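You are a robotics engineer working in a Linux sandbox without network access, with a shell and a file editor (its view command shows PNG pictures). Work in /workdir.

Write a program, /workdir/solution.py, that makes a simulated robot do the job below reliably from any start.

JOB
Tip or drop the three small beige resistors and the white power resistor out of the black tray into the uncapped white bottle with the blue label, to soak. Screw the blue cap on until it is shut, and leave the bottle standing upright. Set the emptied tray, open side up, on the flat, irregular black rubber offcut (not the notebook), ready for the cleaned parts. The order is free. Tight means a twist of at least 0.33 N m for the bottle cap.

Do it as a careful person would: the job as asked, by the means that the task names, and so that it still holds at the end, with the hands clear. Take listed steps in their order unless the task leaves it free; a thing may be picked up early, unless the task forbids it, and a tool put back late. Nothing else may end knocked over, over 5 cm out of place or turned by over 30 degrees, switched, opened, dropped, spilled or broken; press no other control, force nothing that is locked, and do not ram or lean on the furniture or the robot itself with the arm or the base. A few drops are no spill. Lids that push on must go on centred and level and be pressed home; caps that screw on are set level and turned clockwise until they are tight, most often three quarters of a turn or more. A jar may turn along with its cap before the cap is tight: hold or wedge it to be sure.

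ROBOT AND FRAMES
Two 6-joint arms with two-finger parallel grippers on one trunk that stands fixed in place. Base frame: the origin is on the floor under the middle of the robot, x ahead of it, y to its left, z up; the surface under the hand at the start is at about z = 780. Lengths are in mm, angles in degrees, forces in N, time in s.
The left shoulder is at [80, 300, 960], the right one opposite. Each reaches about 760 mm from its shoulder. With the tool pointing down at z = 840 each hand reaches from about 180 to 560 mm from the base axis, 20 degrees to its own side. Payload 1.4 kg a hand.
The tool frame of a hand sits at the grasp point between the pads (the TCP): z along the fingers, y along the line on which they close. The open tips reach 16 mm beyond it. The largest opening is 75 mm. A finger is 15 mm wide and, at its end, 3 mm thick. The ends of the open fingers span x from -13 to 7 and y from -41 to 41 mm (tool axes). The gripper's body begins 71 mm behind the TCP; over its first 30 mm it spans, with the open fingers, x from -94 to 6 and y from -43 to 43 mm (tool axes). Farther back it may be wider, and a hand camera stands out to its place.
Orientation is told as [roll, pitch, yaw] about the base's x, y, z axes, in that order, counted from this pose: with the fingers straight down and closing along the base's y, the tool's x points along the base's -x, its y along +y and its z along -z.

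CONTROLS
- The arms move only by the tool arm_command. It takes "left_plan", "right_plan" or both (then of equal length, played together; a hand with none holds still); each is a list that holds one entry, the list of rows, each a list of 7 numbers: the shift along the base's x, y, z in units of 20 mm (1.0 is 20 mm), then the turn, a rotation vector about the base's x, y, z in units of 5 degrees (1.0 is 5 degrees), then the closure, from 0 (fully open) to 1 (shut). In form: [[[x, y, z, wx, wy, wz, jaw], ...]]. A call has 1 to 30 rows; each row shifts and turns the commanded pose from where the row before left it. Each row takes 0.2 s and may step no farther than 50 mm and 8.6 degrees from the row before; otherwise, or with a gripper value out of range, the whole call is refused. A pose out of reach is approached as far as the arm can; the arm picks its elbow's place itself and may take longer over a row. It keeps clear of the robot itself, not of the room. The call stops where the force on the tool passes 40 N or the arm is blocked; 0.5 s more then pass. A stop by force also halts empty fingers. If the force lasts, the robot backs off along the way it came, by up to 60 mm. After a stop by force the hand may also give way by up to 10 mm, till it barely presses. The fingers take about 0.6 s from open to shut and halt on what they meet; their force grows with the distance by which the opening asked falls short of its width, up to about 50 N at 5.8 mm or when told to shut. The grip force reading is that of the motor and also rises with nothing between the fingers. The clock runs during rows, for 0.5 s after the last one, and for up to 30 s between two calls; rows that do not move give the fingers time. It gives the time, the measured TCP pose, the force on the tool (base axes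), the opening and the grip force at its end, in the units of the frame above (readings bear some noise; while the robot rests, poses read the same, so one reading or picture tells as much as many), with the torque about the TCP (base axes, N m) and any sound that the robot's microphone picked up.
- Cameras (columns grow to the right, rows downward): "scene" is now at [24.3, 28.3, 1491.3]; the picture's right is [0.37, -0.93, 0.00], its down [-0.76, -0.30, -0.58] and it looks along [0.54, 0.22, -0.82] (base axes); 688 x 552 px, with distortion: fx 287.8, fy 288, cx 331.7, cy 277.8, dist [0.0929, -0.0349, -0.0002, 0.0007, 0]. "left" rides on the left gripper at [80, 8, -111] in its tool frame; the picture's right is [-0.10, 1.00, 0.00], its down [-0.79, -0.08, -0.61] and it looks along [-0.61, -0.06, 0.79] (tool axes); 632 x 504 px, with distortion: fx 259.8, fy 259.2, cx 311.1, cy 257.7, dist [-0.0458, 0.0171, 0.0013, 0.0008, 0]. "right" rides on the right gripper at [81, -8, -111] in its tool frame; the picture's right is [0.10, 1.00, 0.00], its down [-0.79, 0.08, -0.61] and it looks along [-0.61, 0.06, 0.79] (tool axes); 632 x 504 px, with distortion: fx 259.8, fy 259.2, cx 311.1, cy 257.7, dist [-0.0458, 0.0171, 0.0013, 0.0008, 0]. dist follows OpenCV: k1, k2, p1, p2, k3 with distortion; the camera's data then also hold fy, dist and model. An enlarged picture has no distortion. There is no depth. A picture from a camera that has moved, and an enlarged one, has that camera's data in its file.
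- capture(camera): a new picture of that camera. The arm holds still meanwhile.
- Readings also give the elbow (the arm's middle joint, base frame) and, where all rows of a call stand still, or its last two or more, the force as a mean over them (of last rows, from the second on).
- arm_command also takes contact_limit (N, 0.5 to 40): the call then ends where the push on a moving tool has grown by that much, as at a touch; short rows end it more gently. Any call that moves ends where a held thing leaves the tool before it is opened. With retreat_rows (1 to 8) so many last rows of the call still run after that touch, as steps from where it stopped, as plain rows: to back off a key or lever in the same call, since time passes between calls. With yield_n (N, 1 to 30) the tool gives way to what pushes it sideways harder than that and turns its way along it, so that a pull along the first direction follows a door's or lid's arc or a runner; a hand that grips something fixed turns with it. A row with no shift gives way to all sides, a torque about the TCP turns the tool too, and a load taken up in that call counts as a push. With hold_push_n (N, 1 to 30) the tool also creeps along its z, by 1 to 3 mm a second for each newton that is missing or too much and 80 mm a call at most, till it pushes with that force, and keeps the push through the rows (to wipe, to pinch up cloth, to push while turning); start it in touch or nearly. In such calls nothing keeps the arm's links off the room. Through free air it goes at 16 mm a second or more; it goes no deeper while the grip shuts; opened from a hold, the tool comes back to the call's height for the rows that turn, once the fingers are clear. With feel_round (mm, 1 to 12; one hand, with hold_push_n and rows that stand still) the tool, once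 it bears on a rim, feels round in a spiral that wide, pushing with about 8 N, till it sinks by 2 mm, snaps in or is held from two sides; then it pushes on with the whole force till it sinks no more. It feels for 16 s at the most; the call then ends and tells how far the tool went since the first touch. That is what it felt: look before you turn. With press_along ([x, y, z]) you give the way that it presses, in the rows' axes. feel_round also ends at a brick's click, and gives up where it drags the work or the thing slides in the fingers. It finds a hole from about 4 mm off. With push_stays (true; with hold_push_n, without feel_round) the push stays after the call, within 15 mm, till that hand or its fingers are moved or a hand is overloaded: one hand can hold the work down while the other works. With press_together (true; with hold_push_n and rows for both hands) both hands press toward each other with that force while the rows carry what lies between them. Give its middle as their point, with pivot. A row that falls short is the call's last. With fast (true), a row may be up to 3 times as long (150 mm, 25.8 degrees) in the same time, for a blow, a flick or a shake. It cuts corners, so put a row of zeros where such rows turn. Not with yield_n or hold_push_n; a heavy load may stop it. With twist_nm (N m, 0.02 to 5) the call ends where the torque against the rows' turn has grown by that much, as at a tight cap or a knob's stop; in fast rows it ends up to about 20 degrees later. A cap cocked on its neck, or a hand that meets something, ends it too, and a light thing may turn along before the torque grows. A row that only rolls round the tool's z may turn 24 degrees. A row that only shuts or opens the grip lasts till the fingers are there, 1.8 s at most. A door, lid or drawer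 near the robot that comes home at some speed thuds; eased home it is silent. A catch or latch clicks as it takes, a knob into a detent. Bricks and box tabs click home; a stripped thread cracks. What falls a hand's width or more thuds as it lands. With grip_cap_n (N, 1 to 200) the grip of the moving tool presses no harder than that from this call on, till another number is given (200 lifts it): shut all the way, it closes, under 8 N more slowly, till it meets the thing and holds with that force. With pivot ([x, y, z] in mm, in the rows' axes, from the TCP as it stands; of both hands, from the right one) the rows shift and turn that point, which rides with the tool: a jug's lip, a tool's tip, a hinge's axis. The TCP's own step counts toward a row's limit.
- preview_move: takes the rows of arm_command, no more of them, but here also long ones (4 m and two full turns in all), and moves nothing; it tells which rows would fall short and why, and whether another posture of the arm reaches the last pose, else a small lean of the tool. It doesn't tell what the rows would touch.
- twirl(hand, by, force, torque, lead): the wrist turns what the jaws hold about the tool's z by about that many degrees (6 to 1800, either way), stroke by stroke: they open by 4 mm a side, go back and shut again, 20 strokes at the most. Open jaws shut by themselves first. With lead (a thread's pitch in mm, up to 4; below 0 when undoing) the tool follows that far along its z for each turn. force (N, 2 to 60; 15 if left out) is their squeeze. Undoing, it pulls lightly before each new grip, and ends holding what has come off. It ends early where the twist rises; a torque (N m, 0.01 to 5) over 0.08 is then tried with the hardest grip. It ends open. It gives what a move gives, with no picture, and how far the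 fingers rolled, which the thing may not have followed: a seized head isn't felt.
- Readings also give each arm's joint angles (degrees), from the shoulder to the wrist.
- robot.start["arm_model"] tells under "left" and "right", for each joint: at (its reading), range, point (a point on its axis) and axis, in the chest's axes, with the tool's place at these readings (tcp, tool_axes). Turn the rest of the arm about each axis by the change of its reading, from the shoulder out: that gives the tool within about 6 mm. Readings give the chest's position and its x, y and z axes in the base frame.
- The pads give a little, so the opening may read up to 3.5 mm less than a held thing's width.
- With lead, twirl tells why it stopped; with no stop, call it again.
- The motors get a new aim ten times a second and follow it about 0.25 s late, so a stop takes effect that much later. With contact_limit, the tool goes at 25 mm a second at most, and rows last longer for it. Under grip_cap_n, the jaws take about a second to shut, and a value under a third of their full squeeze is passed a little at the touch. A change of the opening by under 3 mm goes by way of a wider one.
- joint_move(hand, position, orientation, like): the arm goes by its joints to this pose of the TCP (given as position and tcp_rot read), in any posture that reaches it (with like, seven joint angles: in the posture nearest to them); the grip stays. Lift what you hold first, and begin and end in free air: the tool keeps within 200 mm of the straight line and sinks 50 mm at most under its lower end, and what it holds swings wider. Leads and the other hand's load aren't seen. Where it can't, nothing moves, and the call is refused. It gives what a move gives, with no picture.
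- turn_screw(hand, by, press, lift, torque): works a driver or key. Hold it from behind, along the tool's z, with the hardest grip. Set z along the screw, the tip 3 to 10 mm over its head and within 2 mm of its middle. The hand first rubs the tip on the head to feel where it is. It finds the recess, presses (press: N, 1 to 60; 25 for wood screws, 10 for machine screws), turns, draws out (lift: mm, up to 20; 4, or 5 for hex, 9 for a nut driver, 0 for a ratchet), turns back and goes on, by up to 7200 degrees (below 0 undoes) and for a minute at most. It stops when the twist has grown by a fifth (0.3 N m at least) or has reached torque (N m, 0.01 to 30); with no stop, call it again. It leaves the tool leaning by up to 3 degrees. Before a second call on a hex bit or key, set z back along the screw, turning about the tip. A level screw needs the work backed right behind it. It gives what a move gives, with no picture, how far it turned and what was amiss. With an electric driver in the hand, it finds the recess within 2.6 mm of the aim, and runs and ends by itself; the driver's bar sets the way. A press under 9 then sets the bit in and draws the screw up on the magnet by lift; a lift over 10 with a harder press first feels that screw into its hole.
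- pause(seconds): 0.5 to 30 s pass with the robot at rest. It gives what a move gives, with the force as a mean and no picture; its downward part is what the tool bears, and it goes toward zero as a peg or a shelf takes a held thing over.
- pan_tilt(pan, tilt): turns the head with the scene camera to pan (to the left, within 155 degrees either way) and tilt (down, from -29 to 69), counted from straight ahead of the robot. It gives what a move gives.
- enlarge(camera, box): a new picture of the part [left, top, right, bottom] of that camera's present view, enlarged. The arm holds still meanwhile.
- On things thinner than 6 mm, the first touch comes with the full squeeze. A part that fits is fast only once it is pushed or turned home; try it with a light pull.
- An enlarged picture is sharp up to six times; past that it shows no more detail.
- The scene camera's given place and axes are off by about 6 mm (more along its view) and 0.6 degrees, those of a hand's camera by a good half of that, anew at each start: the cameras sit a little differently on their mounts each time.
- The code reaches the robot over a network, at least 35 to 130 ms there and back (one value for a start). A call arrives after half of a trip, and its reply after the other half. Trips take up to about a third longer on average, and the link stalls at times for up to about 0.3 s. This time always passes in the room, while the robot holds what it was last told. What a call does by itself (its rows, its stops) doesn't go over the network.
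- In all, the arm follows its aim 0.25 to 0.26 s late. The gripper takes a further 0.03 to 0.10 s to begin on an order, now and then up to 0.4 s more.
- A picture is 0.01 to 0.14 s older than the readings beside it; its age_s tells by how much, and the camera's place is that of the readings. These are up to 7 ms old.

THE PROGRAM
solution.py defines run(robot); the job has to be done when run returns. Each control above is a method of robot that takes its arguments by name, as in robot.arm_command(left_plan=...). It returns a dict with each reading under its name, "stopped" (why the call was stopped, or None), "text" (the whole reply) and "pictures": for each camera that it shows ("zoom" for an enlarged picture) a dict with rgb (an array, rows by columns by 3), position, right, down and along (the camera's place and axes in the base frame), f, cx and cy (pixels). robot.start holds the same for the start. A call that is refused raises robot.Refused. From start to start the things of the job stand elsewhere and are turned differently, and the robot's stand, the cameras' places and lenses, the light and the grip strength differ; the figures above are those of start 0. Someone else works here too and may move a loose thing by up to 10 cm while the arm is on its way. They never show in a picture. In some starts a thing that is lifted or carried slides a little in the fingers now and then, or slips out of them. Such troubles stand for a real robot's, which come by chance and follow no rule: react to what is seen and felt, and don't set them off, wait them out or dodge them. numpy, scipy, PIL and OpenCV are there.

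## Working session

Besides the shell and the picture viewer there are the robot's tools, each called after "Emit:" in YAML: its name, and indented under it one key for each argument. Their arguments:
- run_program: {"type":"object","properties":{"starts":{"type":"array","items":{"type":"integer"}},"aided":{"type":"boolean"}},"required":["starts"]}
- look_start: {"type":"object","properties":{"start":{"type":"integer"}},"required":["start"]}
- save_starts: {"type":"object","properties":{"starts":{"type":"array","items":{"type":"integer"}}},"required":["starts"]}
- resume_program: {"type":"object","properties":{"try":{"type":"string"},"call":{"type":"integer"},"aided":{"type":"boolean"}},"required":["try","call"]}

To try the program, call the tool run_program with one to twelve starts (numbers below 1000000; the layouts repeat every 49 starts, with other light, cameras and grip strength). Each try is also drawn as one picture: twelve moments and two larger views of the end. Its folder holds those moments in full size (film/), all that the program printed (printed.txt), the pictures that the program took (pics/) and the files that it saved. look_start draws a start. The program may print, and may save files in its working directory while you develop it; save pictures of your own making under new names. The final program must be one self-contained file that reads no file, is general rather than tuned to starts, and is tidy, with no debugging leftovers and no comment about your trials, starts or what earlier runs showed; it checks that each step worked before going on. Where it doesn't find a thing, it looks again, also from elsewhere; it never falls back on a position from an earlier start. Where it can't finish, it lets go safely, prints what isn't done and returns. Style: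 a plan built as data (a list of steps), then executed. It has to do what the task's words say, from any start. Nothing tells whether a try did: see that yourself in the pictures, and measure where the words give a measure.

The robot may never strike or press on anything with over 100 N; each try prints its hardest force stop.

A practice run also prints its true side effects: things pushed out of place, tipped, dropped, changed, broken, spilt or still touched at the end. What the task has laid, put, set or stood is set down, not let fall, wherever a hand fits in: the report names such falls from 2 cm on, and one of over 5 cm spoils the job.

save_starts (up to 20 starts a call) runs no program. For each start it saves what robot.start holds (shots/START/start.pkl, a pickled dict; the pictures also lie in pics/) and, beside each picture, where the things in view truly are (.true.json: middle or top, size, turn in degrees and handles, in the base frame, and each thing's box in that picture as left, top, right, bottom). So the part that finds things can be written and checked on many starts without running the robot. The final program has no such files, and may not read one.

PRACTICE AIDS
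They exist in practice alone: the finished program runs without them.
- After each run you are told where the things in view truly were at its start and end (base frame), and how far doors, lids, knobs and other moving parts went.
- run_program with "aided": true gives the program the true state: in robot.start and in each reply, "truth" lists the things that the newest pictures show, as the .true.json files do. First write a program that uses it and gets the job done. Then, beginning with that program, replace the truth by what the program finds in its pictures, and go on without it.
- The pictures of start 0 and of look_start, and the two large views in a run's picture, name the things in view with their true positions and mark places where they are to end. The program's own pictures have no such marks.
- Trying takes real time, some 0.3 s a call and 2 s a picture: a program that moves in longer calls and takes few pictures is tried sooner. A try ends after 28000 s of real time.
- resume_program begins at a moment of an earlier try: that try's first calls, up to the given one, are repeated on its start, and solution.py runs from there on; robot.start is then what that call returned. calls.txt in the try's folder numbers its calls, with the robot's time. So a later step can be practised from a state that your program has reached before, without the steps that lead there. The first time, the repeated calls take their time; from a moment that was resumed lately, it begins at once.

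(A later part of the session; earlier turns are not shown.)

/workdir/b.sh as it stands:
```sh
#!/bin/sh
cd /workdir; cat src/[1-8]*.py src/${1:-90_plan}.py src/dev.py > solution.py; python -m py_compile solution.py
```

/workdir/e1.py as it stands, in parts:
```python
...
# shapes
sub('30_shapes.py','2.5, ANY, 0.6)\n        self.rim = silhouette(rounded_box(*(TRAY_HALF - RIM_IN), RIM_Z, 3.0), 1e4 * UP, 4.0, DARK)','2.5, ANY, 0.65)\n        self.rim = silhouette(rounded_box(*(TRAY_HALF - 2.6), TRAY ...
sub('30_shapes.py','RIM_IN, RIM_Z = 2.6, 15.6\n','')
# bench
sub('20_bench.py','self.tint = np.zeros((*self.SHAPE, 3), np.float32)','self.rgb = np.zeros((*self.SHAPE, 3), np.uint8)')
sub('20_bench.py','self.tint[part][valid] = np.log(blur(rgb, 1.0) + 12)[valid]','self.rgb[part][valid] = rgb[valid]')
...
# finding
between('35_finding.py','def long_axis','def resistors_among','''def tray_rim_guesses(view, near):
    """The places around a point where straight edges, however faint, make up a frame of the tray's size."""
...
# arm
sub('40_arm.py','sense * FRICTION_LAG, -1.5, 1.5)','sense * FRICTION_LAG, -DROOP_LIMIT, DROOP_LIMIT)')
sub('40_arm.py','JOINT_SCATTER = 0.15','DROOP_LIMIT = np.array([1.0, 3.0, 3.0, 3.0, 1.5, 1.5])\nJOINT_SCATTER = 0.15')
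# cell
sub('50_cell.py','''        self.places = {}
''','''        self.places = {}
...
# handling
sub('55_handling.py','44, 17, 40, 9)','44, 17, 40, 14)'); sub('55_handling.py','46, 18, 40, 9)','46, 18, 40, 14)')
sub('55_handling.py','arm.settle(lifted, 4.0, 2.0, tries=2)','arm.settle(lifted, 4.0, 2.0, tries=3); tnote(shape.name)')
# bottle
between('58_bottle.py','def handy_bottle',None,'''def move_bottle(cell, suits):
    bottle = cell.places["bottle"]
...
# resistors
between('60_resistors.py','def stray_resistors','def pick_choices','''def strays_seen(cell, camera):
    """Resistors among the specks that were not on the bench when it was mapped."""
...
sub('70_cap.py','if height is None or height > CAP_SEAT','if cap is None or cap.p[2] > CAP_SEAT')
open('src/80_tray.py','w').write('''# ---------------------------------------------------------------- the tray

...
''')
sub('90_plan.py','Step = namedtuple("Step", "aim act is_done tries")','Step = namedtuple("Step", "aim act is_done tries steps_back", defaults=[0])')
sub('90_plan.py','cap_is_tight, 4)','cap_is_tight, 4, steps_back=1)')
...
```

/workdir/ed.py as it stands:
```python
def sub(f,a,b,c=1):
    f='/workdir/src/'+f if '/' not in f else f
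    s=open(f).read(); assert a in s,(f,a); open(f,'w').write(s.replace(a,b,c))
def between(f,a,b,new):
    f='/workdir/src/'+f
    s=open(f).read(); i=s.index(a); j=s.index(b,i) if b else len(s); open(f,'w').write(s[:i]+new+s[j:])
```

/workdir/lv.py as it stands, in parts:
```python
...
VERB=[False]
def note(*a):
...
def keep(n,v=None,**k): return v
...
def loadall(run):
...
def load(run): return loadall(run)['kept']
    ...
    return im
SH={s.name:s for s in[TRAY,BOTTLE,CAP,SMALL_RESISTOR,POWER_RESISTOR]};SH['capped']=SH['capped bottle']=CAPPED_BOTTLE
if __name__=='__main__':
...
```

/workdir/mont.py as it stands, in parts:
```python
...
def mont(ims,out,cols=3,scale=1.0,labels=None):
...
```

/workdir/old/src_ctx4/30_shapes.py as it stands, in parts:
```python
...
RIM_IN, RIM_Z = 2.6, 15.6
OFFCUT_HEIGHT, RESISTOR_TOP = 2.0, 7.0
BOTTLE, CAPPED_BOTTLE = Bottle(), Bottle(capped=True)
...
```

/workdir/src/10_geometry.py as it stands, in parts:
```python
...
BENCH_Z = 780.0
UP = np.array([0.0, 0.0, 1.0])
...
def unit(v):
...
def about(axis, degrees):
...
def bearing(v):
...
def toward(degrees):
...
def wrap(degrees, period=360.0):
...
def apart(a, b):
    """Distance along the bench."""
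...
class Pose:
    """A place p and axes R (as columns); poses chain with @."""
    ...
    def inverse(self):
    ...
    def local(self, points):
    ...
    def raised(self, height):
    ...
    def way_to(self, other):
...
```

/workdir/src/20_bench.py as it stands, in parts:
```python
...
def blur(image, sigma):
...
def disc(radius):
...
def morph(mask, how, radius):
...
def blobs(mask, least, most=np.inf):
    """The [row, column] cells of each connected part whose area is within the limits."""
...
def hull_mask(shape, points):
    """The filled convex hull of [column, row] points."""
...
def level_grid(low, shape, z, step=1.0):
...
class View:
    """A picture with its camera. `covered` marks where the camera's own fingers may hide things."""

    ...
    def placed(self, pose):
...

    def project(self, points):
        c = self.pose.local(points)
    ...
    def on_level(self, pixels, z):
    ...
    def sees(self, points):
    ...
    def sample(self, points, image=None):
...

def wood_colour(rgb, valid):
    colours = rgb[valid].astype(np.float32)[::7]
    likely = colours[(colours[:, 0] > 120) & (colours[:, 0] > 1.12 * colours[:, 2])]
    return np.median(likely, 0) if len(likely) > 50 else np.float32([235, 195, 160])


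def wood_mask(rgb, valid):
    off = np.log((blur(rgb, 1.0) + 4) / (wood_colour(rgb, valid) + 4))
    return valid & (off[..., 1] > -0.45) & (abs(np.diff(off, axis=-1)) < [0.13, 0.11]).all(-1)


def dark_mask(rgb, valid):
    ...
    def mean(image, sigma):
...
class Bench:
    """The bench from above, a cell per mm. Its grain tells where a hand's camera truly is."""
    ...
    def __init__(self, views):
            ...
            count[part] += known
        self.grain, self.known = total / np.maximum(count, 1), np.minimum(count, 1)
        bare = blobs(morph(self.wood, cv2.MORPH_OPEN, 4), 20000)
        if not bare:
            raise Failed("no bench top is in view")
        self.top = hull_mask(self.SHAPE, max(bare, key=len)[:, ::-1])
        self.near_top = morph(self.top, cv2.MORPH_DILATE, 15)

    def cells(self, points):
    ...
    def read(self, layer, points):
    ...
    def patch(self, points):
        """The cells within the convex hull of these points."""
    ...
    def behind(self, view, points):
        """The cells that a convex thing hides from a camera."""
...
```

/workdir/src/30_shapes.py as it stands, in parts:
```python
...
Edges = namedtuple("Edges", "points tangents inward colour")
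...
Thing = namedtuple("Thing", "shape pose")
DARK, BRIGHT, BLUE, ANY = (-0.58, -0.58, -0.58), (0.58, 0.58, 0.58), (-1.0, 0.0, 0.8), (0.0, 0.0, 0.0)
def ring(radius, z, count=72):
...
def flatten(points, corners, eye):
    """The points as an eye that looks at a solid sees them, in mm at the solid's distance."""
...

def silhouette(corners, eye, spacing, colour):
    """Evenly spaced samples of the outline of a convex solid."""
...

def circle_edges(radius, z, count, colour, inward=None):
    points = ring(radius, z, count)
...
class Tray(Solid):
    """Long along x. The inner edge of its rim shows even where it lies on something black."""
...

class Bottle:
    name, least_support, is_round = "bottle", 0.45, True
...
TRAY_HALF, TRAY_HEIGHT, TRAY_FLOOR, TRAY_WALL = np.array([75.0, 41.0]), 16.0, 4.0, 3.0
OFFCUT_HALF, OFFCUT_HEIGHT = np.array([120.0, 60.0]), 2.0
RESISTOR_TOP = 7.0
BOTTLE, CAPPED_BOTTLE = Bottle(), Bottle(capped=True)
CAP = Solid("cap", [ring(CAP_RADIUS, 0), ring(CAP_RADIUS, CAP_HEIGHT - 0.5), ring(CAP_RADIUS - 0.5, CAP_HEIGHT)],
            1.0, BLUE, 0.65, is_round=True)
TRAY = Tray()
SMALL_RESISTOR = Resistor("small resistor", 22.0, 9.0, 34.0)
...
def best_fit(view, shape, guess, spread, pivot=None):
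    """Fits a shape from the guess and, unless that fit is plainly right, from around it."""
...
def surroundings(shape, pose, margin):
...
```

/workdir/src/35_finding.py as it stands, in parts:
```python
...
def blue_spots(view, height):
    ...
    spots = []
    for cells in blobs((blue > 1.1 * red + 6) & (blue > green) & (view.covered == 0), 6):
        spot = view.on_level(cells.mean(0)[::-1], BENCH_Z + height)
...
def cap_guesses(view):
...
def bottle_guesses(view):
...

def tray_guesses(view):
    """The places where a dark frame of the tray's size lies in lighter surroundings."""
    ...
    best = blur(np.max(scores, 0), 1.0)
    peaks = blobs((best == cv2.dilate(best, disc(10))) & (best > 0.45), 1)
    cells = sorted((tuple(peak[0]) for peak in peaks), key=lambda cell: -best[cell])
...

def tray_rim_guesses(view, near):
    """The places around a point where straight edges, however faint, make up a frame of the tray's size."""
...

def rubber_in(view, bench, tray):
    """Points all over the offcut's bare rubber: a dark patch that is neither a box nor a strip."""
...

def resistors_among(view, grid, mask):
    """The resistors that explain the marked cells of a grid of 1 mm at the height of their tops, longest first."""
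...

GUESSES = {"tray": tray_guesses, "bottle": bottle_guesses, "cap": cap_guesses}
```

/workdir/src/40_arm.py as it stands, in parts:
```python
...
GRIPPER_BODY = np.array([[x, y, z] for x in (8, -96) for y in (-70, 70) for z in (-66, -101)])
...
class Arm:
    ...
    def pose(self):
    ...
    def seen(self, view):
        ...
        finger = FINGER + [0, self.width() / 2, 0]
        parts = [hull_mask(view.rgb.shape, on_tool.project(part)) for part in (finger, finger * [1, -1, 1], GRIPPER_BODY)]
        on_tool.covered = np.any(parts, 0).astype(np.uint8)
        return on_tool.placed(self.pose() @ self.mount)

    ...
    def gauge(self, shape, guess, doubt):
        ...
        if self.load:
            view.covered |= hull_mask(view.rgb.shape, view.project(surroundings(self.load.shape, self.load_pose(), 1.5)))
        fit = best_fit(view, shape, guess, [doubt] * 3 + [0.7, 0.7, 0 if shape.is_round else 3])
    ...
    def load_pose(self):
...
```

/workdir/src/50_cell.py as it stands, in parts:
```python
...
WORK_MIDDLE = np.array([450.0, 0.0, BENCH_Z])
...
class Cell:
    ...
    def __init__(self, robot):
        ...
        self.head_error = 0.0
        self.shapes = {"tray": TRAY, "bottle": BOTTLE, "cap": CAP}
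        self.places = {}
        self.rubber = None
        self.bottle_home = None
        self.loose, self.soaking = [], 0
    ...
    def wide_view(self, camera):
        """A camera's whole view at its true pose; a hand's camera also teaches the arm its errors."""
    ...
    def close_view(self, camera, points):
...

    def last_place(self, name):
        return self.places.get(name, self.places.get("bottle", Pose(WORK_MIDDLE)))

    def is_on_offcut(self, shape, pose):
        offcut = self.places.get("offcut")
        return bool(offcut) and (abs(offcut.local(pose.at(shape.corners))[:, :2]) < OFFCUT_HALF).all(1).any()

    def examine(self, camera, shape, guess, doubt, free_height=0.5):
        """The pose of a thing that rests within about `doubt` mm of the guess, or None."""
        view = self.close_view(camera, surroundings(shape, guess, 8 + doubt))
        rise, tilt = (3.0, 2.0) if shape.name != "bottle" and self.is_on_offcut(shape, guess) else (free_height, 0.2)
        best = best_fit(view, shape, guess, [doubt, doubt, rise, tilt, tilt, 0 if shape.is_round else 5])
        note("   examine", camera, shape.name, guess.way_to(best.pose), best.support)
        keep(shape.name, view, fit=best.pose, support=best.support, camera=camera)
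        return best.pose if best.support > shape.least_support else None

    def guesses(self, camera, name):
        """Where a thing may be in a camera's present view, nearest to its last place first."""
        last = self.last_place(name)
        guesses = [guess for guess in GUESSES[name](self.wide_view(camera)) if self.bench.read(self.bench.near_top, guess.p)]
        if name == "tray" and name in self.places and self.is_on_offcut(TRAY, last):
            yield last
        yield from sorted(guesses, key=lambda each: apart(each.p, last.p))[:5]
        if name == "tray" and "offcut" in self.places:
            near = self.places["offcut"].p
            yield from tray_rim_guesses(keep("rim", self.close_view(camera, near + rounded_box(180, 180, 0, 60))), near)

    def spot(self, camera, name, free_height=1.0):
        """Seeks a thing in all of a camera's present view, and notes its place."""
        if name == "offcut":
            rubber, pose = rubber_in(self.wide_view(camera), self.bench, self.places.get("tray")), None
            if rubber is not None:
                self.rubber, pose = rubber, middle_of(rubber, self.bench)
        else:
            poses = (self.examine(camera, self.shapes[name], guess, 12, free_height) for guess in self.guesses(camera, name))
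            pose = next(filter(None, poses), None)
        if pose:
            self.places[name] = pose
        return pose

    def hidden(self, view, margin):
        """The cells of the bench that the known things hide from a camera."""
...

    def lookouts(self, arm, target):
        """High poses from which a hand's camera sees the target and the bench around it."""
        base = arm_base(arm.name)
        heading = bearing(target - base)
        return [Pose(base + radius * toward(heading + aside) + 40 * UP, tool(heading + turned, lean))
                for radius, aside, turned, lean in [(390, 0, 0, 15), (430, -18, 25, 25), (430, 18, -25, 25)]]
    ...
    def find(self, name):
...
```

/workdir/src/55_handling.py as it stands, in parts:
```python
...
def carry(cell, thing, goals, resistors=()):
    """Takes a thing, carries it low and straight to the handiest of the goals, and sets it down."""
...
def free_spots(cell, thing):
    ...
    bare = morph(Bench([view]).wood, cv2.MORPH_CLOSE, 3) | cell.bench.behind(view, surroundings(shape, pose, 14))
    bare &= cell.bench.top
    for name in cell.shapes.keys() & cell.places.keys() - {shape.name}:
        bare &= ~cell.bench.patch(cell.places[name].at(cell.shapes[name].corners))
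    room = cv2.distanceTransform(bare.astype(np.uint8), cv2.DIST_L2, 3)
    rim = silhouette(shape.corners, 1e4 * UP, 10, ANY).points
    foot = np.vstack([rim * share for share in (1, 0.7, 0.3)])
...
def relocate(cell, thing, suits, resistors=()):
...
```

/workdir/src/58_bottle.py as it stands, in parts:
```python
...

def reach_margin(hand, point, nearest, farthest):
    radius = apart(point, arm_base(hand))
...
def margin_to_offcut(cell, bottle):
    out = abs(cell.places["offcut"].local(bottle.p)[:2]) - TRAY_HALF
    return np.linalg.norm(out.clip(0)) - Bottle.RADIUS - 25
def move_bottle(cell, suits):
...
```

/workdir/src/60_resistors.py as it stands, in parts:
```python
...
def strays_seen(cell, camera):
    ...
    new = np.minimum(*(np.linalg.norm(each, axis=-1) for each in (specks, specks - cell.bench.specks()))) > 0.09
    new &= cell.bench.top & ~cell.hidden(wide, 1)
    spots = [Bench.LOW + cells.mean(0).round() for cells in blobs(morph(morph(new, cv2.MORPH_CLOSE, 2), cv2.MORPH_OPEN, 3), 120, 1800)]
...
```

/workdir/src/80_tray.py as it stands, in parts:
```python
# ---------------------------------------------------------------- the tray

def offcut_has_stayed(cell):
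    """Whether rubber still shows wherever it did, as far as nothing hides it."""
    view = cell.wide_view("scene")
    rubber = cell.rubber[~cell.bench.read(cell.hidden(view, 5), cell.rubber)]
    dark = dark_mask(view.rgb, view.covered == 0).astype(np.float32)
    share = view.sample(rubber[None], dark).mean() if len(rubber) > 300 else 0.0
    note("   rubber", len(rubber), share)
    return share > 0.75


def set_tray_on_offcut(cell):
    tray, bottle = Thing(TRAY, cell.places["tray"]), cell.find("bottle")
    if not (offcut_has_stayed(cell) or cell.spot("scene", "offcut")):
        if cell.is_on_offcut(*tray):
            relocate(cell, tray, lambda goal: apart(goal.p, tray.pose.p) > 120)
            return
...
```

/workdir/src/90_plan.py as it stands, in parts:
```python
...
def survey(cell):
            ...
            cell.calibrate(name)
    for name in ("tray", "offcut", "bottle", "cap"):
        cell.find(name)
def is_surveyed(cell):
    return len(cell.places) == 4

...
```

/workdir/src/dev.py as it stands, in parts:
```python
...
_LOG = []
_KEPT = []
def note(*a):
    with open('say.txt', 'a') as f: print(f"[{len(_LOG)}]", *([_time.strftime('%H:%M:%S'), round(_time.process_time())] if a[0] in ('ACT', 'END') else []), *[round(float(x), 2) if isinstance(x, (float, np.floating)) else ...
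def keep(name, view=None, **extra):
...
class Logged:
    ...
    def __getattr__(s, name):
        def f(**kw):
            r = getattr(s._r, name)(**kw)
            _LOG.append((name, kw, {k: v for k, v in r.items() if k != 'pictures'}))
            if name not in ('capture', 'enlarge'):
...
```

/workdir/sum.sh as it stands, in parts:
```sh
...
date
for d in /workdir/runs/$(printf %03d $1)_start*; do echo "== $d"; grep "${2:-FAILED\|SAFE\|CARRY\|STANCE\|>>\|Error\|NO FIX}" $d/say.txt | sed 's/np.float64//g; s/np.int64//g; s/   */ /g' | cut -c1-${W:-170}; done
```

View /workdir/v/a.png

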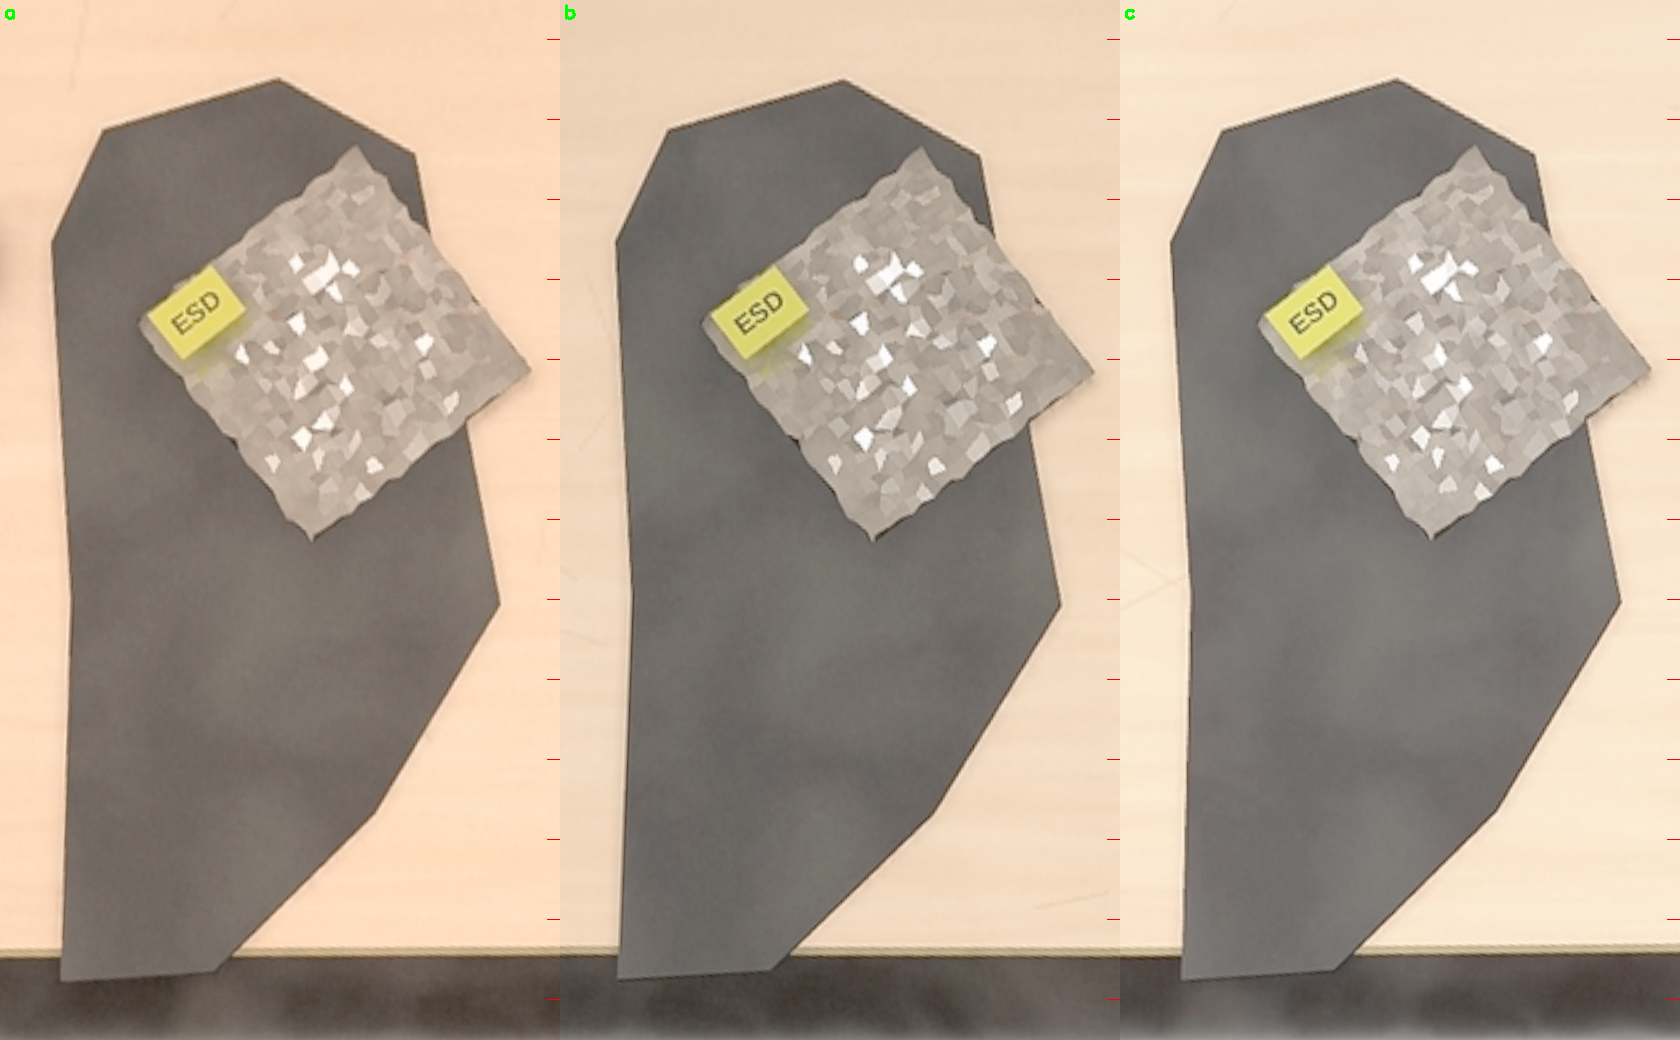

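```bash
cd /workdir && cat > e2.py <<'E'
from ed import *
between('30_shapes.py','def silhouette','def circle_edges','''def loop_edges(loop, flat, middle, spacing, colour):
    """Samples along a closed run of corners, evenly spaced in its flat image."""
    sides, lengths = np.roll(loop, -1, 0) - loop, np.linalg.norm(np.roll(flat, -1, 0) - flat, axis=1)
    at = np.interp(np.arange(0.01, lengths.sum() - 0.01, spacing), np.r_[0, np.cumsum(lengths)], np.arange(len(loop) + 1))
    side = at.astype(int)
    points = loop[side] + sides[side] * (at - side)[:, None]
    return Edges(points, unit(sides[side]), unit(middle - points), np.tile(colour, (len(at), 1)))


def silhouette(corners, eye, spacing, colour):
    """The outline of a convex solid as an eye sees it."""
    loop = corners[cv2.convexHull(flatten(corners, corners, eye), returnPoints=False)[:, 0]]
    return loop_edges(loop, flatten(loop, corners, eye), corners.mean(0), spacing, colour)


''')
sub('30_shapes.py','class Bottle:','''class Offcut(Solid):
    """A flat sheet, long along x."""

    OUTLINE = [(112.9, -0.5), (99.9, 43.3), (71.6, 56.0), (-16.4, 51.0), (-112.9, 53.8),
               (-110.4, 15.3), (-70.6, -25.0), (-18.4, -56.0), (94.1, -34.8)]

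    def __init__(self):
        super().__init__("offcut", [[x, y, OFFCUT_HEIGHT] for x, y in self.OUTLINE], 4.0, DARK, 0.55)

    def edges(self, eye):
        return loop_edges(self.corners, self.corners, self.corners.mean(0), self.spacing, self.colour)


class Bottle:''')
sub('30_shapes.py','OFFCUT_HALF, OFFCUT_HEIGHT = np.array([120.0, 60.0]), 2.0\nRESISTOR_TOP = 7.0','OFFCUT_HEIGHT, RESISTOR_TOP = 2.0, 7.0')
sub('30_shapes.py','TRAY = Tray()','TRAY, OFFCUT = Tray(), Offcut()')
between('35_finding.py','def tray_guesses','def tray_rim','''def dark_guesses(shape, period, view):
    """The places where something dark with this outline lies in lighter surroundings."""
    step, half, height = 3.0, 46, shape.corners[:, 2].mean()
    grid = level_grid(Bench.LOW, np.array(Bench.SHAPE) // 3, BENCH_Z + height, step)
    rgb, valid = view.sample(grid), view.sees(grid)
    dark = np.where(valid, dark_mask(rgb, valid), 0.5).astype(np.float32)
    yaws, scores = np.arange(0, period, 6), []
    for yaw in yaws:
        inside = hull_mask([2 * half + 1] * 2, (shape.corners @ about(2, yaw).T)[:, 1::-1] / step + half)
        rim = inside & ~morph(inside, cv2.MORPH_ERODE, 4)
        beyond = morph(inside, cv2.MORPH_DILATE, 4) & ~morph(inside, cv2.MORPH_DILATE, 1)
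        scores.append(cv2.filter2D(dark, -1, rim / rim.sum() - beyond / beyond.sum()))
    best = blur(np.max(scores, 0), 1.0)
    peaks = blobs((best == cv2.dilate(best, disc(10))) & (best > 0.35), 1)
    cells = sorted((tuple(peak[0]) for peak in peaks), key=lambda cell: -best[cell])
    note('   dark', shape.name, [(grid[c][:2], round(float(best[c]), 2)) for c in cells[:4]])
    return [Pose(grid[cell] - height * UP, about(2, yaws[np.argmax([score[cell] for score in scores])]))
            for cell in cells[:4]]


''')
between('35_finding.py','def rubber_in','def resistors_among','')
sub('35_finding.py','GUESSES = {"tray": tray_guesses, "bottle": bottle_guesses, "cap": cap_guesses}','GUESSES = {"tray": partial(dark_guesses, TRAY, 180), "offcut": partial(dark_guesses, OFFCUT, 360),\n           "bottle": bottle_guesses, "cap": cap_guesses}')
between('20_bench.py','def wood_colour','def wood_mask','''def wood_colour(rgb, valid):
    """The wood is the lightest of the large warm surfaces; the floor is darker."""
    colours = rgb[valid].astype(np.float32)[::7]
    warm = colours[(colours[:, 0] > 120) & (colours[:, 0] > 1.12 * colours[:, 2])]
    if len(warm) < 50:
        return np.float32([235, 195, 160])
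    return np.median(warm[warm[:, 1] > 0.82 * np.percentile(warm[:, 1], 93)], 0)


''')
sub('20_bench.py','''    def project(self''','''    def cover(self, points):
        """Marks what a convex thing hides."""
        self.covered = self.covered | hull_mask(self.rgb.shape, self.project(points))

    def project(self''')
sub('20_bench.py','''    """A picture with its camera. `covered` marks where the camera's own fingers may hide things."""''','''    """A picture with its camera. `covered` marks where fingers or other things are in the way."""''')
sub('40_arm.py','''        parts = [hull_mask(view.rgb.shape, on_tool.project(part)) for part in (finger, finger * [1, -1, 1], GRIPPER_BODY)]
        on_tool.covered = np.any(parts, 0).astype(np.uint8)
''','''        for part in (finger, finger * [1, -1, 1], GRIPPER_BODY):
            on_tool.cover(part)
''')
sub('40_arm.py','view.covered |= hull_mask(view.rgb.shape, view.project(surroundings(self.load.shape, self.load_pose(), 1.5)))','view.cover(surroundings(self.load.shape, self.load_pose(), 1.5))')
E
python e2.py; cat > t22.py <<'E'
from lv import *
for run in ('16.0','16.19','17.1','17.4','17.5','17.8','17.18','17.20','17.27','17.33'):
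    D=loadall(run); L=D['kept']
    tiles=[l['view'] for l in L if l['name']=='map'][:7]
    v=[l['view'] for l in L if l['name']=='scene'][0]
    T={t['name']:t for t in D['truth']}
    b=np.array(T['alcohol bottle']['centre'],float); b[2]=780+81.5; b-=30*toward(bearing(b-v.pose.p))
    wood=wood_colour(v.rgb,v.covered==0)
    r,g,bl=np.moveaxis(blur(v.rgb,0.5)*[235,200,165]/wood,-1,0)
    c,rw=v.project(b).astype(int); ratio=((bl+5)/(r+5))[rw-10:rw+11,c-14:c+15]
    print(run,wood,[int(wood_colour(t.rgb,t.covered==0)[1]) for t in tiles],[(ratio>t).sum() for t in (0.95,1.0,1.05,1.1,1.15,1.3)],np.median(ratio).round(2),len(bottle_guesses(v)))
E
python t22.py | sed 's/np.int64//g'
```

```text
16.0 [247. 195. 157.] [218, 193, 192, 183, 194, 181, 179] [(102), (81), (67), (57), (44), (1)] 0.82 4
16.19 [199. 176. 148.] [170, 158, 160, 108, 157, 159, 127] [(90), (77), (70), (65), (58), (43)] 0.8 2
17.1 [254. 225. 189.] [228, 206, 206, 131, 203, 205, 166] [(86), (73), (62), (52), (43), (27)] 0.75 2
17.4 [205. 176. 148.] [209, 185, 185, 176, 188, 176, 173] [(116), (101), (92), (81), (74), (43)] 0.83 4
17.5 [253. 233. 198.] [183, 254, 240, 238, 245, 235, 234] [(113), (101), (90), (84), (74), (54)] 0.85 4
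17.8 [232. 202. 173.] [225, 202, 207, 206, 205, 199, 201] [(110), (99), (87), (80), (69), (23)] 0.8 4
17.18 [225. 196. 171.] [224, 207, 195, 186, 199, 188, 182] [(95), (85), (73), (58), (46), (27)] 0.81 3
17.20 [217. 191. 161.] [191, 175, 194, 127, 188, 193, 147] [(71), (49), (35), (19), (3), (0)] 0.81 2
17.27 [215. 187. 155.] [217, 204, 189, 181, 191, 182, 178] [(136), (115), (103), (98), (90), (54)] 0.82 3
17.33 [210. 185. 163.] [211, 185, 184, 174, 191, 179, 169] [(259), (172), (151), (140), (132), (105)] 0.94 6
```

```bash
cd /workdir && cat > e3.py <<'E'
from ed import *
sub('35_finding.py','blue > 1.1 * red + 6','blue > 1.02 * red + 5')
sub('20_bench.py','''        self.grain, self.known = total / np.maximum(count, 1), np.minimum(count, 1)
        bare = blobs(morph(self.wood, cv2.MORPH_OPEN, 4), 20000)
''','''        light = self.rgb[..., 1] > 0.8 * wood_colour(self.rgb, self.wood)[1]
        bare = blobs(morph(self.wood & light, cv2.MORPH_OPEN, 4), 20000)
''')
sub('20_bench.py','''        self.near_top = morph(self.top, cv2.MORPH_DILATE, 15)
''','''        self.near_top = morph(self.top, cv2.MORPH_DILATE, 30)
        self.grain, self.known = self.top * total / np.maximum(count, 1), self.top * np.minimum(count, 1)
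''')
sub('50_cell.py','self.shapes = {"tray": TRAY, "bottle": BOTTLE, "cap": CAP}','self.shapes = {"tray": TRAY, "bottle": BOTTLE, "cap": CAP, "offcut": OFFCUT}')
sub('50_cell.py','        self.rubber = None\n','')
between('50_cell.py','    def last_place','    def lookouts','''    def last_place(self, name):
        return self.places.get(name, self.places.get("bottle", Pose(WORK_MIDDLE)))

    def standing(self, margin):
        """The corners of each known thing that stands up from the bench."""
        return [surroundings(self.shapes[name], pose, margin) for name, pose in self.places.items() if name != "offcut"]

    def touches_offcut(self, shape, pose):
        offcut = self.places.get("offcut")
        return bool(offcut) and (self.bench.patch(offcut.at(OFFCUT.corners)) & self.bench.patch(pose.at(shape.corners))).any()

    def examine(self, camera, shape, guess, doubt, free_height=0.5):
        """The pose of a thing that rests within about `doubt` mm of the guess, or None."""
        view, tilt = self.close_view(camera, surroundings(shape, guess, 8 + doubt)), 0.4
        if shape is OFFCUT:
            view.covered |= ~self.bench.read(self.bench.top, view.on_level(np.indices(view.size).T, BENCH_Z))
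            for corners in self.standing(4):
                view.cover(corners)
        elif shape.name != "bottle" and self.touches_offcut(shape, guess):
            free_height, tilt = 3.0, 2.0
        best = best_fit(view, shape, guess, [doubt, doubt, free_height, tilt, tilt, 0 if shape.is_round else 5])
        note("   examine", camera, shape.name, guess.way_to(best.pose), best.support)
        keep(shape.name, view, fit=best.pose, support=best.support, camera=camera)
        return best.pose if best.support > shape.least_support else None

    def guesses_in(self, view, name):
        guesses = [guess for guess in GUESSES[name](view) if self.bench.read(self.bench.near_top, guess.p)]
        return sorted(guesses, key=lambda each: apart(each.p, self.last_place(name).p))[:4]

    def guesses(self, camera, name):
        """Where a thing may be in a camera's present view; closer looks follow only when they are needed."""
        view, last = self.wide_view(camera), self.places.get(name)
        guesses = self.guesses_in(view, name)
        if last:
            guesses.insert(sum(apart(guess.p, last.p) < 60 for guess in guesses), last)
        yield from guesses
        if name == "tray" and "offcut" in self.places:
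            yield from tray_rim_guesses(view, self.places["offcut"].p)
        if self.shapes[name].is_round and camera == "scene":
            yield from self.guesses_in(self.close_view(camera, self.last_place(name).p + ring(280, 0)), name)

    def spot(self, camera, name, free_height=1.0):
        """Seeks a thing in all of a camera's present view, and notes its place."""
        for guess in self.guesses(camera, name):
            pose = self.examine(camera, self.shapes[name], guess, 12, free_height)
            if pose:
                self.places[name] = pose
                return pose
        return None

''')
sub('50_cell.py','heading = bearing(target - base)\n','heading = np.clip(bearing(target - base), -45, 45)\n')
sub('55_handling.py','''    bare &= cell.bench.top
    for name in cell.shapes.keys() & cell.places.keys() - {shape.name}:
''','''    bare &= cell.bench.top
    if shape.name == "bottle":
        bare |= cell.bench.patch(cell.bottle_home.at(ring(Bottle.RADIUS + 22, 0)))
    for name in cell.places.keys() - {shape.name}:
''')
sub('60_resistors.py','new &= cell.bench.top & ~cell.hidden(wide, 1)','new &= cell.bench.top & ~np.any([cell.bench.behind(wide, corners) for corners in cell.standing(1)], 0)')
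open('src/80_tray.py','w').write('''# ---------------------------------------------------------------- the tray

def set_tray_on_offcut(cell):
    tray, bottle, seat = Thing(TRAY, cell.places["tray"]), cell.find("bottle"), cell.places["offcut"] @ TRAY_SEAT
    if margin_to_offcut(cell, bottle) < -10:
        move_bottle(cell, lambda goal: margin_to_offcut(cell, goal) > 14)
    elif not carry(cell, tray, [Pose(seat.p, about(2, seat.yaw + yaw)) for yaw in (0, 180)]):
        relocate(cell, tray, lambda goal: apart(goal.p, WORK_MIDDLE) < apart(tray.pose.p, WORK_MIDDLE) - 40)


def tray_is_on_offcut(cell):
    tray, seat = cell.find("tray"), cell.find("offcut") @ TRAY_SEAT
    note("   SEAT", seat.inverse() @ tray)
    return apart(tray.p, seat.p) < 10 and abs(wrap(tray.yaw - seat.yaw, 180)) < 10


''')
sub('58_bottle.py','''def reach_margin''','''TRAY_SEAT = Pose([-8.0, 9.0, OFFCUT_HEIGHT + 1])  # where the offcut has most rubber under the tray


def reach_margin''')
sub('58_bottle.py','abs(cell.places["offcut"].local(bottle.p)[:2])','abs((cell.places["offcut"] @ TRAY_SEAT).local(bottle.p)[:2])')
sub('90_plan.py','for name in ("tray", "offcut", "bottle", "cap"):','for name in cell.shapes:')
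sub('90_plan.py','return len(cell.places) == 4','return cell.places.keys() == cell.shapes.keys()')
sub('/workdir/lv.py','[TRAY,BOTTLE','[OFFCUT,TRAY,BOTTLE')
E
python e3.py; ./b.sh; cat > t23.py <<'E'
from lv import *
VERB[0]=True
ims=[]
for run in ('16.0','16.19','17.1','17.4','17.5','17.8','17.18','17.20','17.27','17.33'):
    D=loadall(run); L=D['kept']
    tiles=[l['view'] for l in L if l['name']=='map'][:7]
    S=[l['view'] for l in L if l['name']=='scene']
    err=S[0].pose.p[2]-S[3].pose.p[2]
    tiles=[t.placed(t.pose.raised(-err)) for t in tiles]; b=Bench(tiles)
    T={t['name']:t for t in D['truth']}
    print(run,T['antistatic rubber offcut']['centre'],T['screw tray']['centre'],T['alcohol bottle']['centre'],[g.p[:2].round() for g in bottle_guesses(S[3]) if b.read(b.near_top,g.p)])
    GUESSES['tray'](S[3])
    for g in GUESSES['offcut'](S[3])[:3]:
        t=max(tiles,key=lambda t:t.sees(g.at(OFFCUT.corners)).mean())
        t.covered |= ~b.read(b.top, t.on_level(np.indices(t.size).T, BENCH_Z))
        f=best_fit(t,OFFCUT,g,[12,12,1,.4,.4,5]); print('     ',f.pose.p.round(),round(f.pose.yaw),round(f.support,2),end='')
    print()
    im=b.rgb[:,:,::-1].copy()
    cv2.drawContours(im,cv2.findContours(b.top.astype(np.uint8),1,1)[0],-1,(0,255,0),5); ims.append(im[::-1,::-1].copy())
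mont(ims,'v/a.png',4,0.25,list(map(str,range(10))))
E
python t23.py | sed 's/array//g'
```

```text
16.0 [455.0, 73.0, 781.0] [516.0, -112.0, 788.0] [513.0, 228.0, 852.0] [([ 717., -492.]), ([514., 234.]), ([495., 158.])]
   dark tray [(([ 519., -106.]), 0.8), (([834., 419.]), 0.6), (([708., 386.]), 0.57), (([747., 365.]), 0.53)]
   dark offcut [(([ 294., -418.]), 0.49), (([459.,  77.]), 0.49), (([777., 386.]), 0.45), (([774., 425.]), 0.44)]
      [ 294. -418.  780.] 114 0.0      [454.  79. 780.] 0 0.92      [777. 381. 780.] -168 0.28
16.19 [430.0, -284.0, 781.0] [288.0, -373.0, 788.0] [571.0, -42.0, 852.0] [([566., -41.]), ([ 517., -241.])]
   dark tray [(([ 285., -376.]), 0.7), (([ 819., -247.]), 0.55), (([ 831., -289.]), 0.52), (([ 864., -238.]), 0.48)]
   dark offcut [(([ 426., -289.]), 0.47), (([ 870., -298.]), 0.42), (([495.,  23.]), 0.41), (([117., 374.]), 0.4)]
      [ 425. -285.  780.] -45 0.92      [ 864. -301.  780.] 145 0.38      [495.  23. 780.] 84 0.0
17.1 [420.0, -223.0, 781.0] [381.0, -421.0, 788.0] [584.0, 4.0, 852.0] [([591.,  -2.]), ([ 534., -178.])]
   dark tray [(([ 399., -427.]), 0.83), (([ 843., -232.]), 0.52), (([ 831., -190.]), 0.51), (([ 873., -181.]), 0.46)]
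   dark offcut [(([ 432., -229.]), 0.47), (([483.,  59.]), 0.44), (([903.,  38.]), 0.42), (([ 879., -238.]), 0.42)]
      [ 433. -228.  780.] -45 0.89      [483.  59. 780.] 78 0.0      [903.  38. 780.] 138 0.0
17.4 [455.0, 91.0, 781.0] [534.0, -149.0, 788.0] [431.0, 299.0, 852.0] [([ 708., -410.]), ([488., 245.]), ([425., 302.])]
   dark tray [(([ 531., -151.]), 0.87), (([828., 425.]), 0.6), (([702., 395.]), 0.6), (([ 462., -850.]), 0.58)]
   dark offcut [(([ 570., -850.]), 0.55), (([450.,  89.]), 0.49), (([774., 395.]), 0.45), (([ 285., -367.]), 0.44)]
      [ 570. -850.  780.] -6 0.0      [448.  91. 780.] -1 0.92      [775. 390. 780.] -168 0.29
17.5 [462.0, -12.0, 781.0] [506.0, -170.0, 788.0] [470.0, 182.0, 852.0] [([ 765., -457.]), ([553., 192.]), ([473., 181.])]
   dark tray [(([ 513., -172.]), 0.85), (([843., 323.]), 0.57), (([ 354., -616.]), 0.56), (([ 354., -553.]), 0.53)]
   dark offcut [(([789., 293.]), 0.44), (([786., 326.]), 0.44), (([ 342., -412.]), 0.42), (([297., 344.]), 0.42)]
      [787. 285. 780.] -169 0.23      [781. 333. 780.] 14 0.29      [ 342. -412.  780.] -90 0.0
17.8 [455.0, 143.0, 781.0] [445.0, -20.0, 788.0] [430.0, 293.0, 852.0] [([ 703., -395.]), ([479., 256.]), ([415., 304.])]
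   dark tray [(([435., -10.]), 0.84), (([ 933., -850.]), 0.72), (([816., 494.]), 0.6), (([690., 464.]), 0.59)]
   dark offcut [(([441., 152.]), 0.49), (([ 279., -328.]), 0.46), (([762., 464.]), 0.45), (([759., 503.]), 0.44)]
      [439. 154. 780.] 0 1.0      [ 279. -328.  780.] -90 0.0      [764. 457. 780.] -166 0.32
17.18 [455.0, -39.0, 781.0] [526.0, -243.0, 788.0] [442.0, 198.0, 852.0] [([ 721., -456.]), ([444., 193.])]
   dark tray [(([ 531., -244.]), 0.85), (([837., 293.]), 0.58), (([708., 266.]), 0.54), (([747., 242.]), 0.52)]
   dark offcut [(([459., -43.]), 0.47), (([ 297., -400.]), 0.46), (([780., 266.]), 0.44), (([777., 299.]), 0.43)]
      [457. -41. 780.] 0 0.94      [ 297. -400.  780.] 120 0.0      [779. 257. 780.] -169 0.25
17.20 [300.0, -343.0, 781.0] [221.0, -523.0, 788.0] [441.0, -82.0, 852.0] [([ 457., -239.]), ([439., -73.])]
   dark tray [(([ 219., -523.]), 0.79), (([ 693., -301.]), 0.56), (([ 801., -367.]), 0.56), (([ 705., -343.]), 0.53)]
   dark offcut [(([ 297., -343.]), 0.47), (([ 768., -322.]), 0.46), (([ 741., -349.]), 0.46), (([777.,  26.]), 0.44)]
      [ 296. -340.  780.] -45 0.92      [ 768. -317.  780.] -30 0.31      [ 739. -357.  780.] 149 0.24
17.27 [422.0, -12.0, 781.0] [435.0, -265.0, 788.0] [433.0, 187.0, 852.0] [([ 714., -474.]), ([433., 170.])]
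   dark tray [(([ 435., -283.]), 0.79), (([801., 299.]), 0.59), (([675., 272.]), 0.56), (([714., 248.]), 0.52)]
   dark offcut [(([ 291., -406.]), 0.5), (([741., 305.]), 0.45), (([744., 269.]), 0.45), (([294., 404.]), 0.39)]
      [ 291. -406.  780.] 114 0.0      [739. 310. 780.] 13 0.3      [749. 264. 780.] -168 0.24
17.33 [455.0, 160.0, 781.0] [397.0, -7.0, 788.0] [481.0, 389.0, 852.0] [([937., 404.]), ([ 788., -234.]), ([ 705., -404.]), ([485., 248.]), ([474., 393.])]
   dark tray [(([390.,  -4.]), 0.69), (([696., 467.]), 0.6), (([822., 497.]), 0.6), (([ 459., -850.]), 0.58)]
   dark offcut [(([447., 161.]), 0.5), (([ 285., -367.]), 0.46), (([765., 467.]), 0.45), (([765., 506.]), 0.45)]
      [445. 163. 780.] 0 1.0      [ 285. -367.  780.] 120 0.0      [767. 462. 780.] -166 0.29
```

View /workdir/v/a.png

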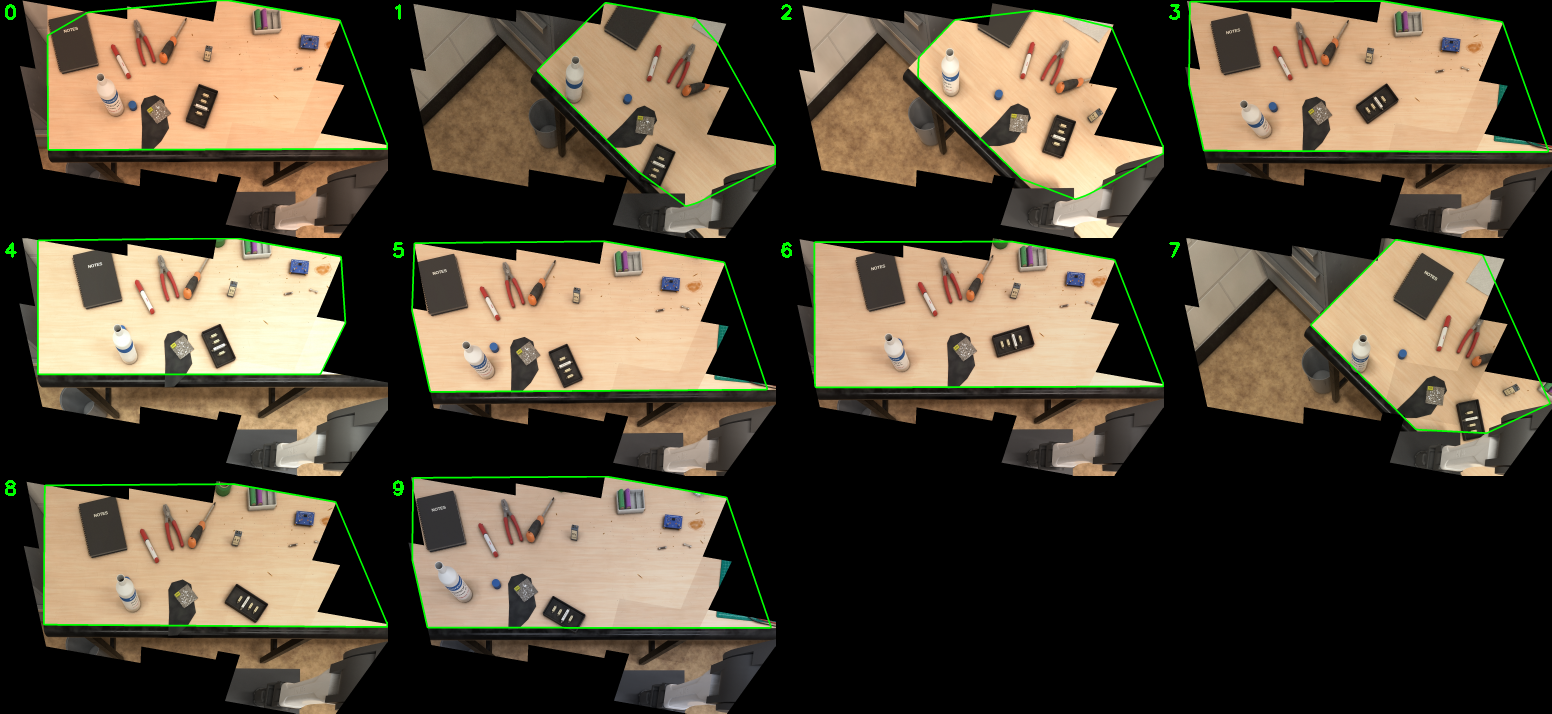

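```bash
cd /workdir && cat > e4.py <<'E'
from ed import *
sub('35_finding.py','def dark_guesses(shape, period, view):','def dark_guesses(view, shape, period, bench):')
sub('35_finding.py','''    rgb, valid = view.sample(grid), view.sees(grid)
    dark = np.where(valid, dark_mask(rgb, valid), 0.5).astype(np.float32)
    yaws''','''    valid = view.sees(grid) & bench.read(bench.top, grid)
    layers = np.dstack([dark_mask(view.sample(grid), valid), valid]).astype(np.float32)

    def dark_share(part):
        dark, seen = np.moveaxis(cv2.filter2D(layers, -1, part / part.sum()), -1, 0)
        unseen = (0.7 - seen).clip(0)
        return (dark + unseen / 2) / (seen + unseen)

    yaws''')
sub('35_finding.py','scores.append(cv2.filter2D(dark, -1, rim / rim.sum() - beyond / beyond.sum()))','scores.append(dark_share(rim) - dark_share(beyond))')
sub('35_finding.py','(best > 0.35)','(best > 0.45)')
sub('35_finding.py','for cell in cells[:4]]\n\n\ndef tray_rim','for cell in cells[:3]]\n\n\ndef tray_rim')
between('35_finding.py','GUESSES = ',None,'''def guesses_for(shape, view, bench):
    if shape.is_round:
        guesses = cap_guesses(view) if shape is CAP else bottle_guesses(view)
    else:
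        guesses = dark_guesses(view, shape, 180 if shape is TRAY else 360, bench)
    return [guess for guess in guesses if bench.read(bench.near_top, guess.p)]


''')
sub('50_cell.py','[guess for guess in GUESSES[name](view) if self.bench.read(self.bench.near_top, guess.p)]','guesses_for(self.shapes[name], view, self.bench)')
E
python e4.py; ./b.sh; sed -i "s/GUESSES\['tray'\](S\[3\])/guesses_for(TRAY,S[3],b)/; s/GUESSES\['offcut'\](S\[3\])\[:3\]/guesses_for(OFFCUT,S[3],b)[:1]/" t23.py; python t23.py | sed 's/array//g' | grep -v "^1"
```

```text
   dark tray [(([ 519., -106.]), 0.8), (([708., 386.]), 0.57), (([747., 365.]), 0.53), (([732., 425.]), 0.5)]
   dark offcut [(([456.,  77.]), 0.59)]
      [454.  79. 780.] 0 0.92
   dark tray [(([ 285., -376.]), 0.85), (([ 819., -247.]), 0.56), (([ 831., -289.]), 0.51), (([ 864., -238.]), 0.51)]
   dark offcut [(([ 426., -286.]), 0.57), (([ 870., -298.]), 0.51), (([ 261., -352.]), 0.49)]
      [ 425. -285.  780.] -45 0.92
   dark tray [(([ 399., -427.]), 0.83), (([ 843., -232.]), 0.57), (([ 831., -187.]), 0.55), (([ 396., -184.]), 0.47)]
   dark offcut [(([ 432., -229.]), 0.57), (([ 882., -238.]), 0.51), (([ 837., -226.]), 0.47), (([ 864., -169.]), 0.45)]
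      [ 433. -228.  780.] -45 0.89
   dark tray [(([ 531., -151.]), 0.86), (([ 462., -850.]), 0.6), (([702., 395.]), 0.6), (([828., 425.]), 0.6)]
   dark offcut [(([450.,  89.]), 0.6), (([774., 395.]), 0.45)]
      [448.  91. 780.] -1 0.92
   dark tray [(([ 513., -172.]), 0.85), (([843., 323.]), 0.57), (([483.,  -7.]), 0.56), (([717., 293.]), 0.53)]
   dark offcut [(([465., -16.]), 0.52), (([510., -13.]), 0.46)]
      [464. -13. 780.] 0 0.91
   dark tray [(([435., -10.]), 0.84), (([816., 494.]), 0.6), (([690., 464.]), 0.59), (([387., -31.]), 0.54)]
   dark offcut [(([441., 152.]), 0.59), (([402., -10.]), 0.46), (([ 456., -730.]), 0.45)]
      [439. 154. 780.] 0 1.0
   dark tray [(([ 531., -244.]), 0.85), (([837., 293.]), 0.58), (([708., 266.]), 0.54), (([747., 242.]), 0.52)]
   dark offcut [(([459., -43.]), 0.58)]
      [457. -41. 780.] 0 0.94
   dark tray [(([ 216., -523.]), 0.86), (([ 693., -301.]), 0.56), (([ 801., -367.]), 0.56), (([ 705., -343.]), 0.53)]
   dark offcut [(([ 297., -343.]), 0.57), (([ 768., -322.]), 0.46), (([ 186., -520.]), 0.46), (([ 741., -349.]), 0.45)]
      [ 296. -340.  780.] -45 0.92
   dark tray [(([ 435., -283.]), 0.79), (([801., 299.]), 0.59), (([675., 272.]), 0.56), (([714., 248.]), 0.52)]
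   dark offcut [(([420., -31.]), 0.56), (([ 414., -307.]), 0.47), (([741., 305.]), 0.45)]
      [421. -29. 780.] -1 0.77
   dark tray [(([390.,  -4.]), 0.86), (([696., 467.]), 0.6), (([822., 497.]), 0.6), (([ 462., -850.]), 0.57)]
   dark offcut [(([447., 161.]), 0.6), (([369., -25.]), 0.5), (([765., 467.]), 0.45)]
      [445. 163. 780.] 0 1.0
```

```bash
cd /workdir && python - <<'E'
from ed import *
sub('35_finding.py','(best > 0.45)','(best > 0.4)')
sub('35_finding.py','for cell in cells[:3]]','for cell in cells[:5]]')
sub('dev.py','''            r = getattr(s._r, name)(**kw)
''','''            forced = name == 'arm_command' and _DROP and _DROP.pop(0)
            if forced:
                key = [k for k in kw if k.endswith('_plan')][0]; rows = kw[key][0]; n = int(forced * len(rows))
                kw[key] = [(rows[:n] + [r[:6] + [0.35] for r in (rows + [[0] * 7] * 3)[n:n + 3]])[:30]]
            r = getattr(s._r, name)(**kw)
            if forced: r = dict(s._r.arm_command(**{key: [[[0] * 6 + [1]]]}), stopped='forced drop')
''')
sub('dev.py','_KEPT = []\n','_KEPT = []\n_DROP = []\n')
open('src/dev.py','a').write('''FORCE = {}
def _forcing(fn):
    plain, count = globals()[fn], [0]
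    def f(cell, *a):
        count[0] += 1
        if not _KEY: _KEY.append([int(t['centre'][0]) for t in cell.rig.robot.start.get('truth') or [] if t['name'] == 'screw tray'] or [0])
        _DROP[:] = FORCE.get((_KEY[0][0], fn, count[0]), [])
        return plain(cell, *a)
    globals()[fn] = f
_KEY = []
_forcing('drop_into_bottle')
''')
E
./b.sh; echo "FORCE = {(585,'drop_into_bottle',2):[0.6], (487,'drop_into_bottle',1):[0,0.5], (517,'drop_into_bottle',3):[0.9]}" >> solution.py
```

```text
(no output)
```

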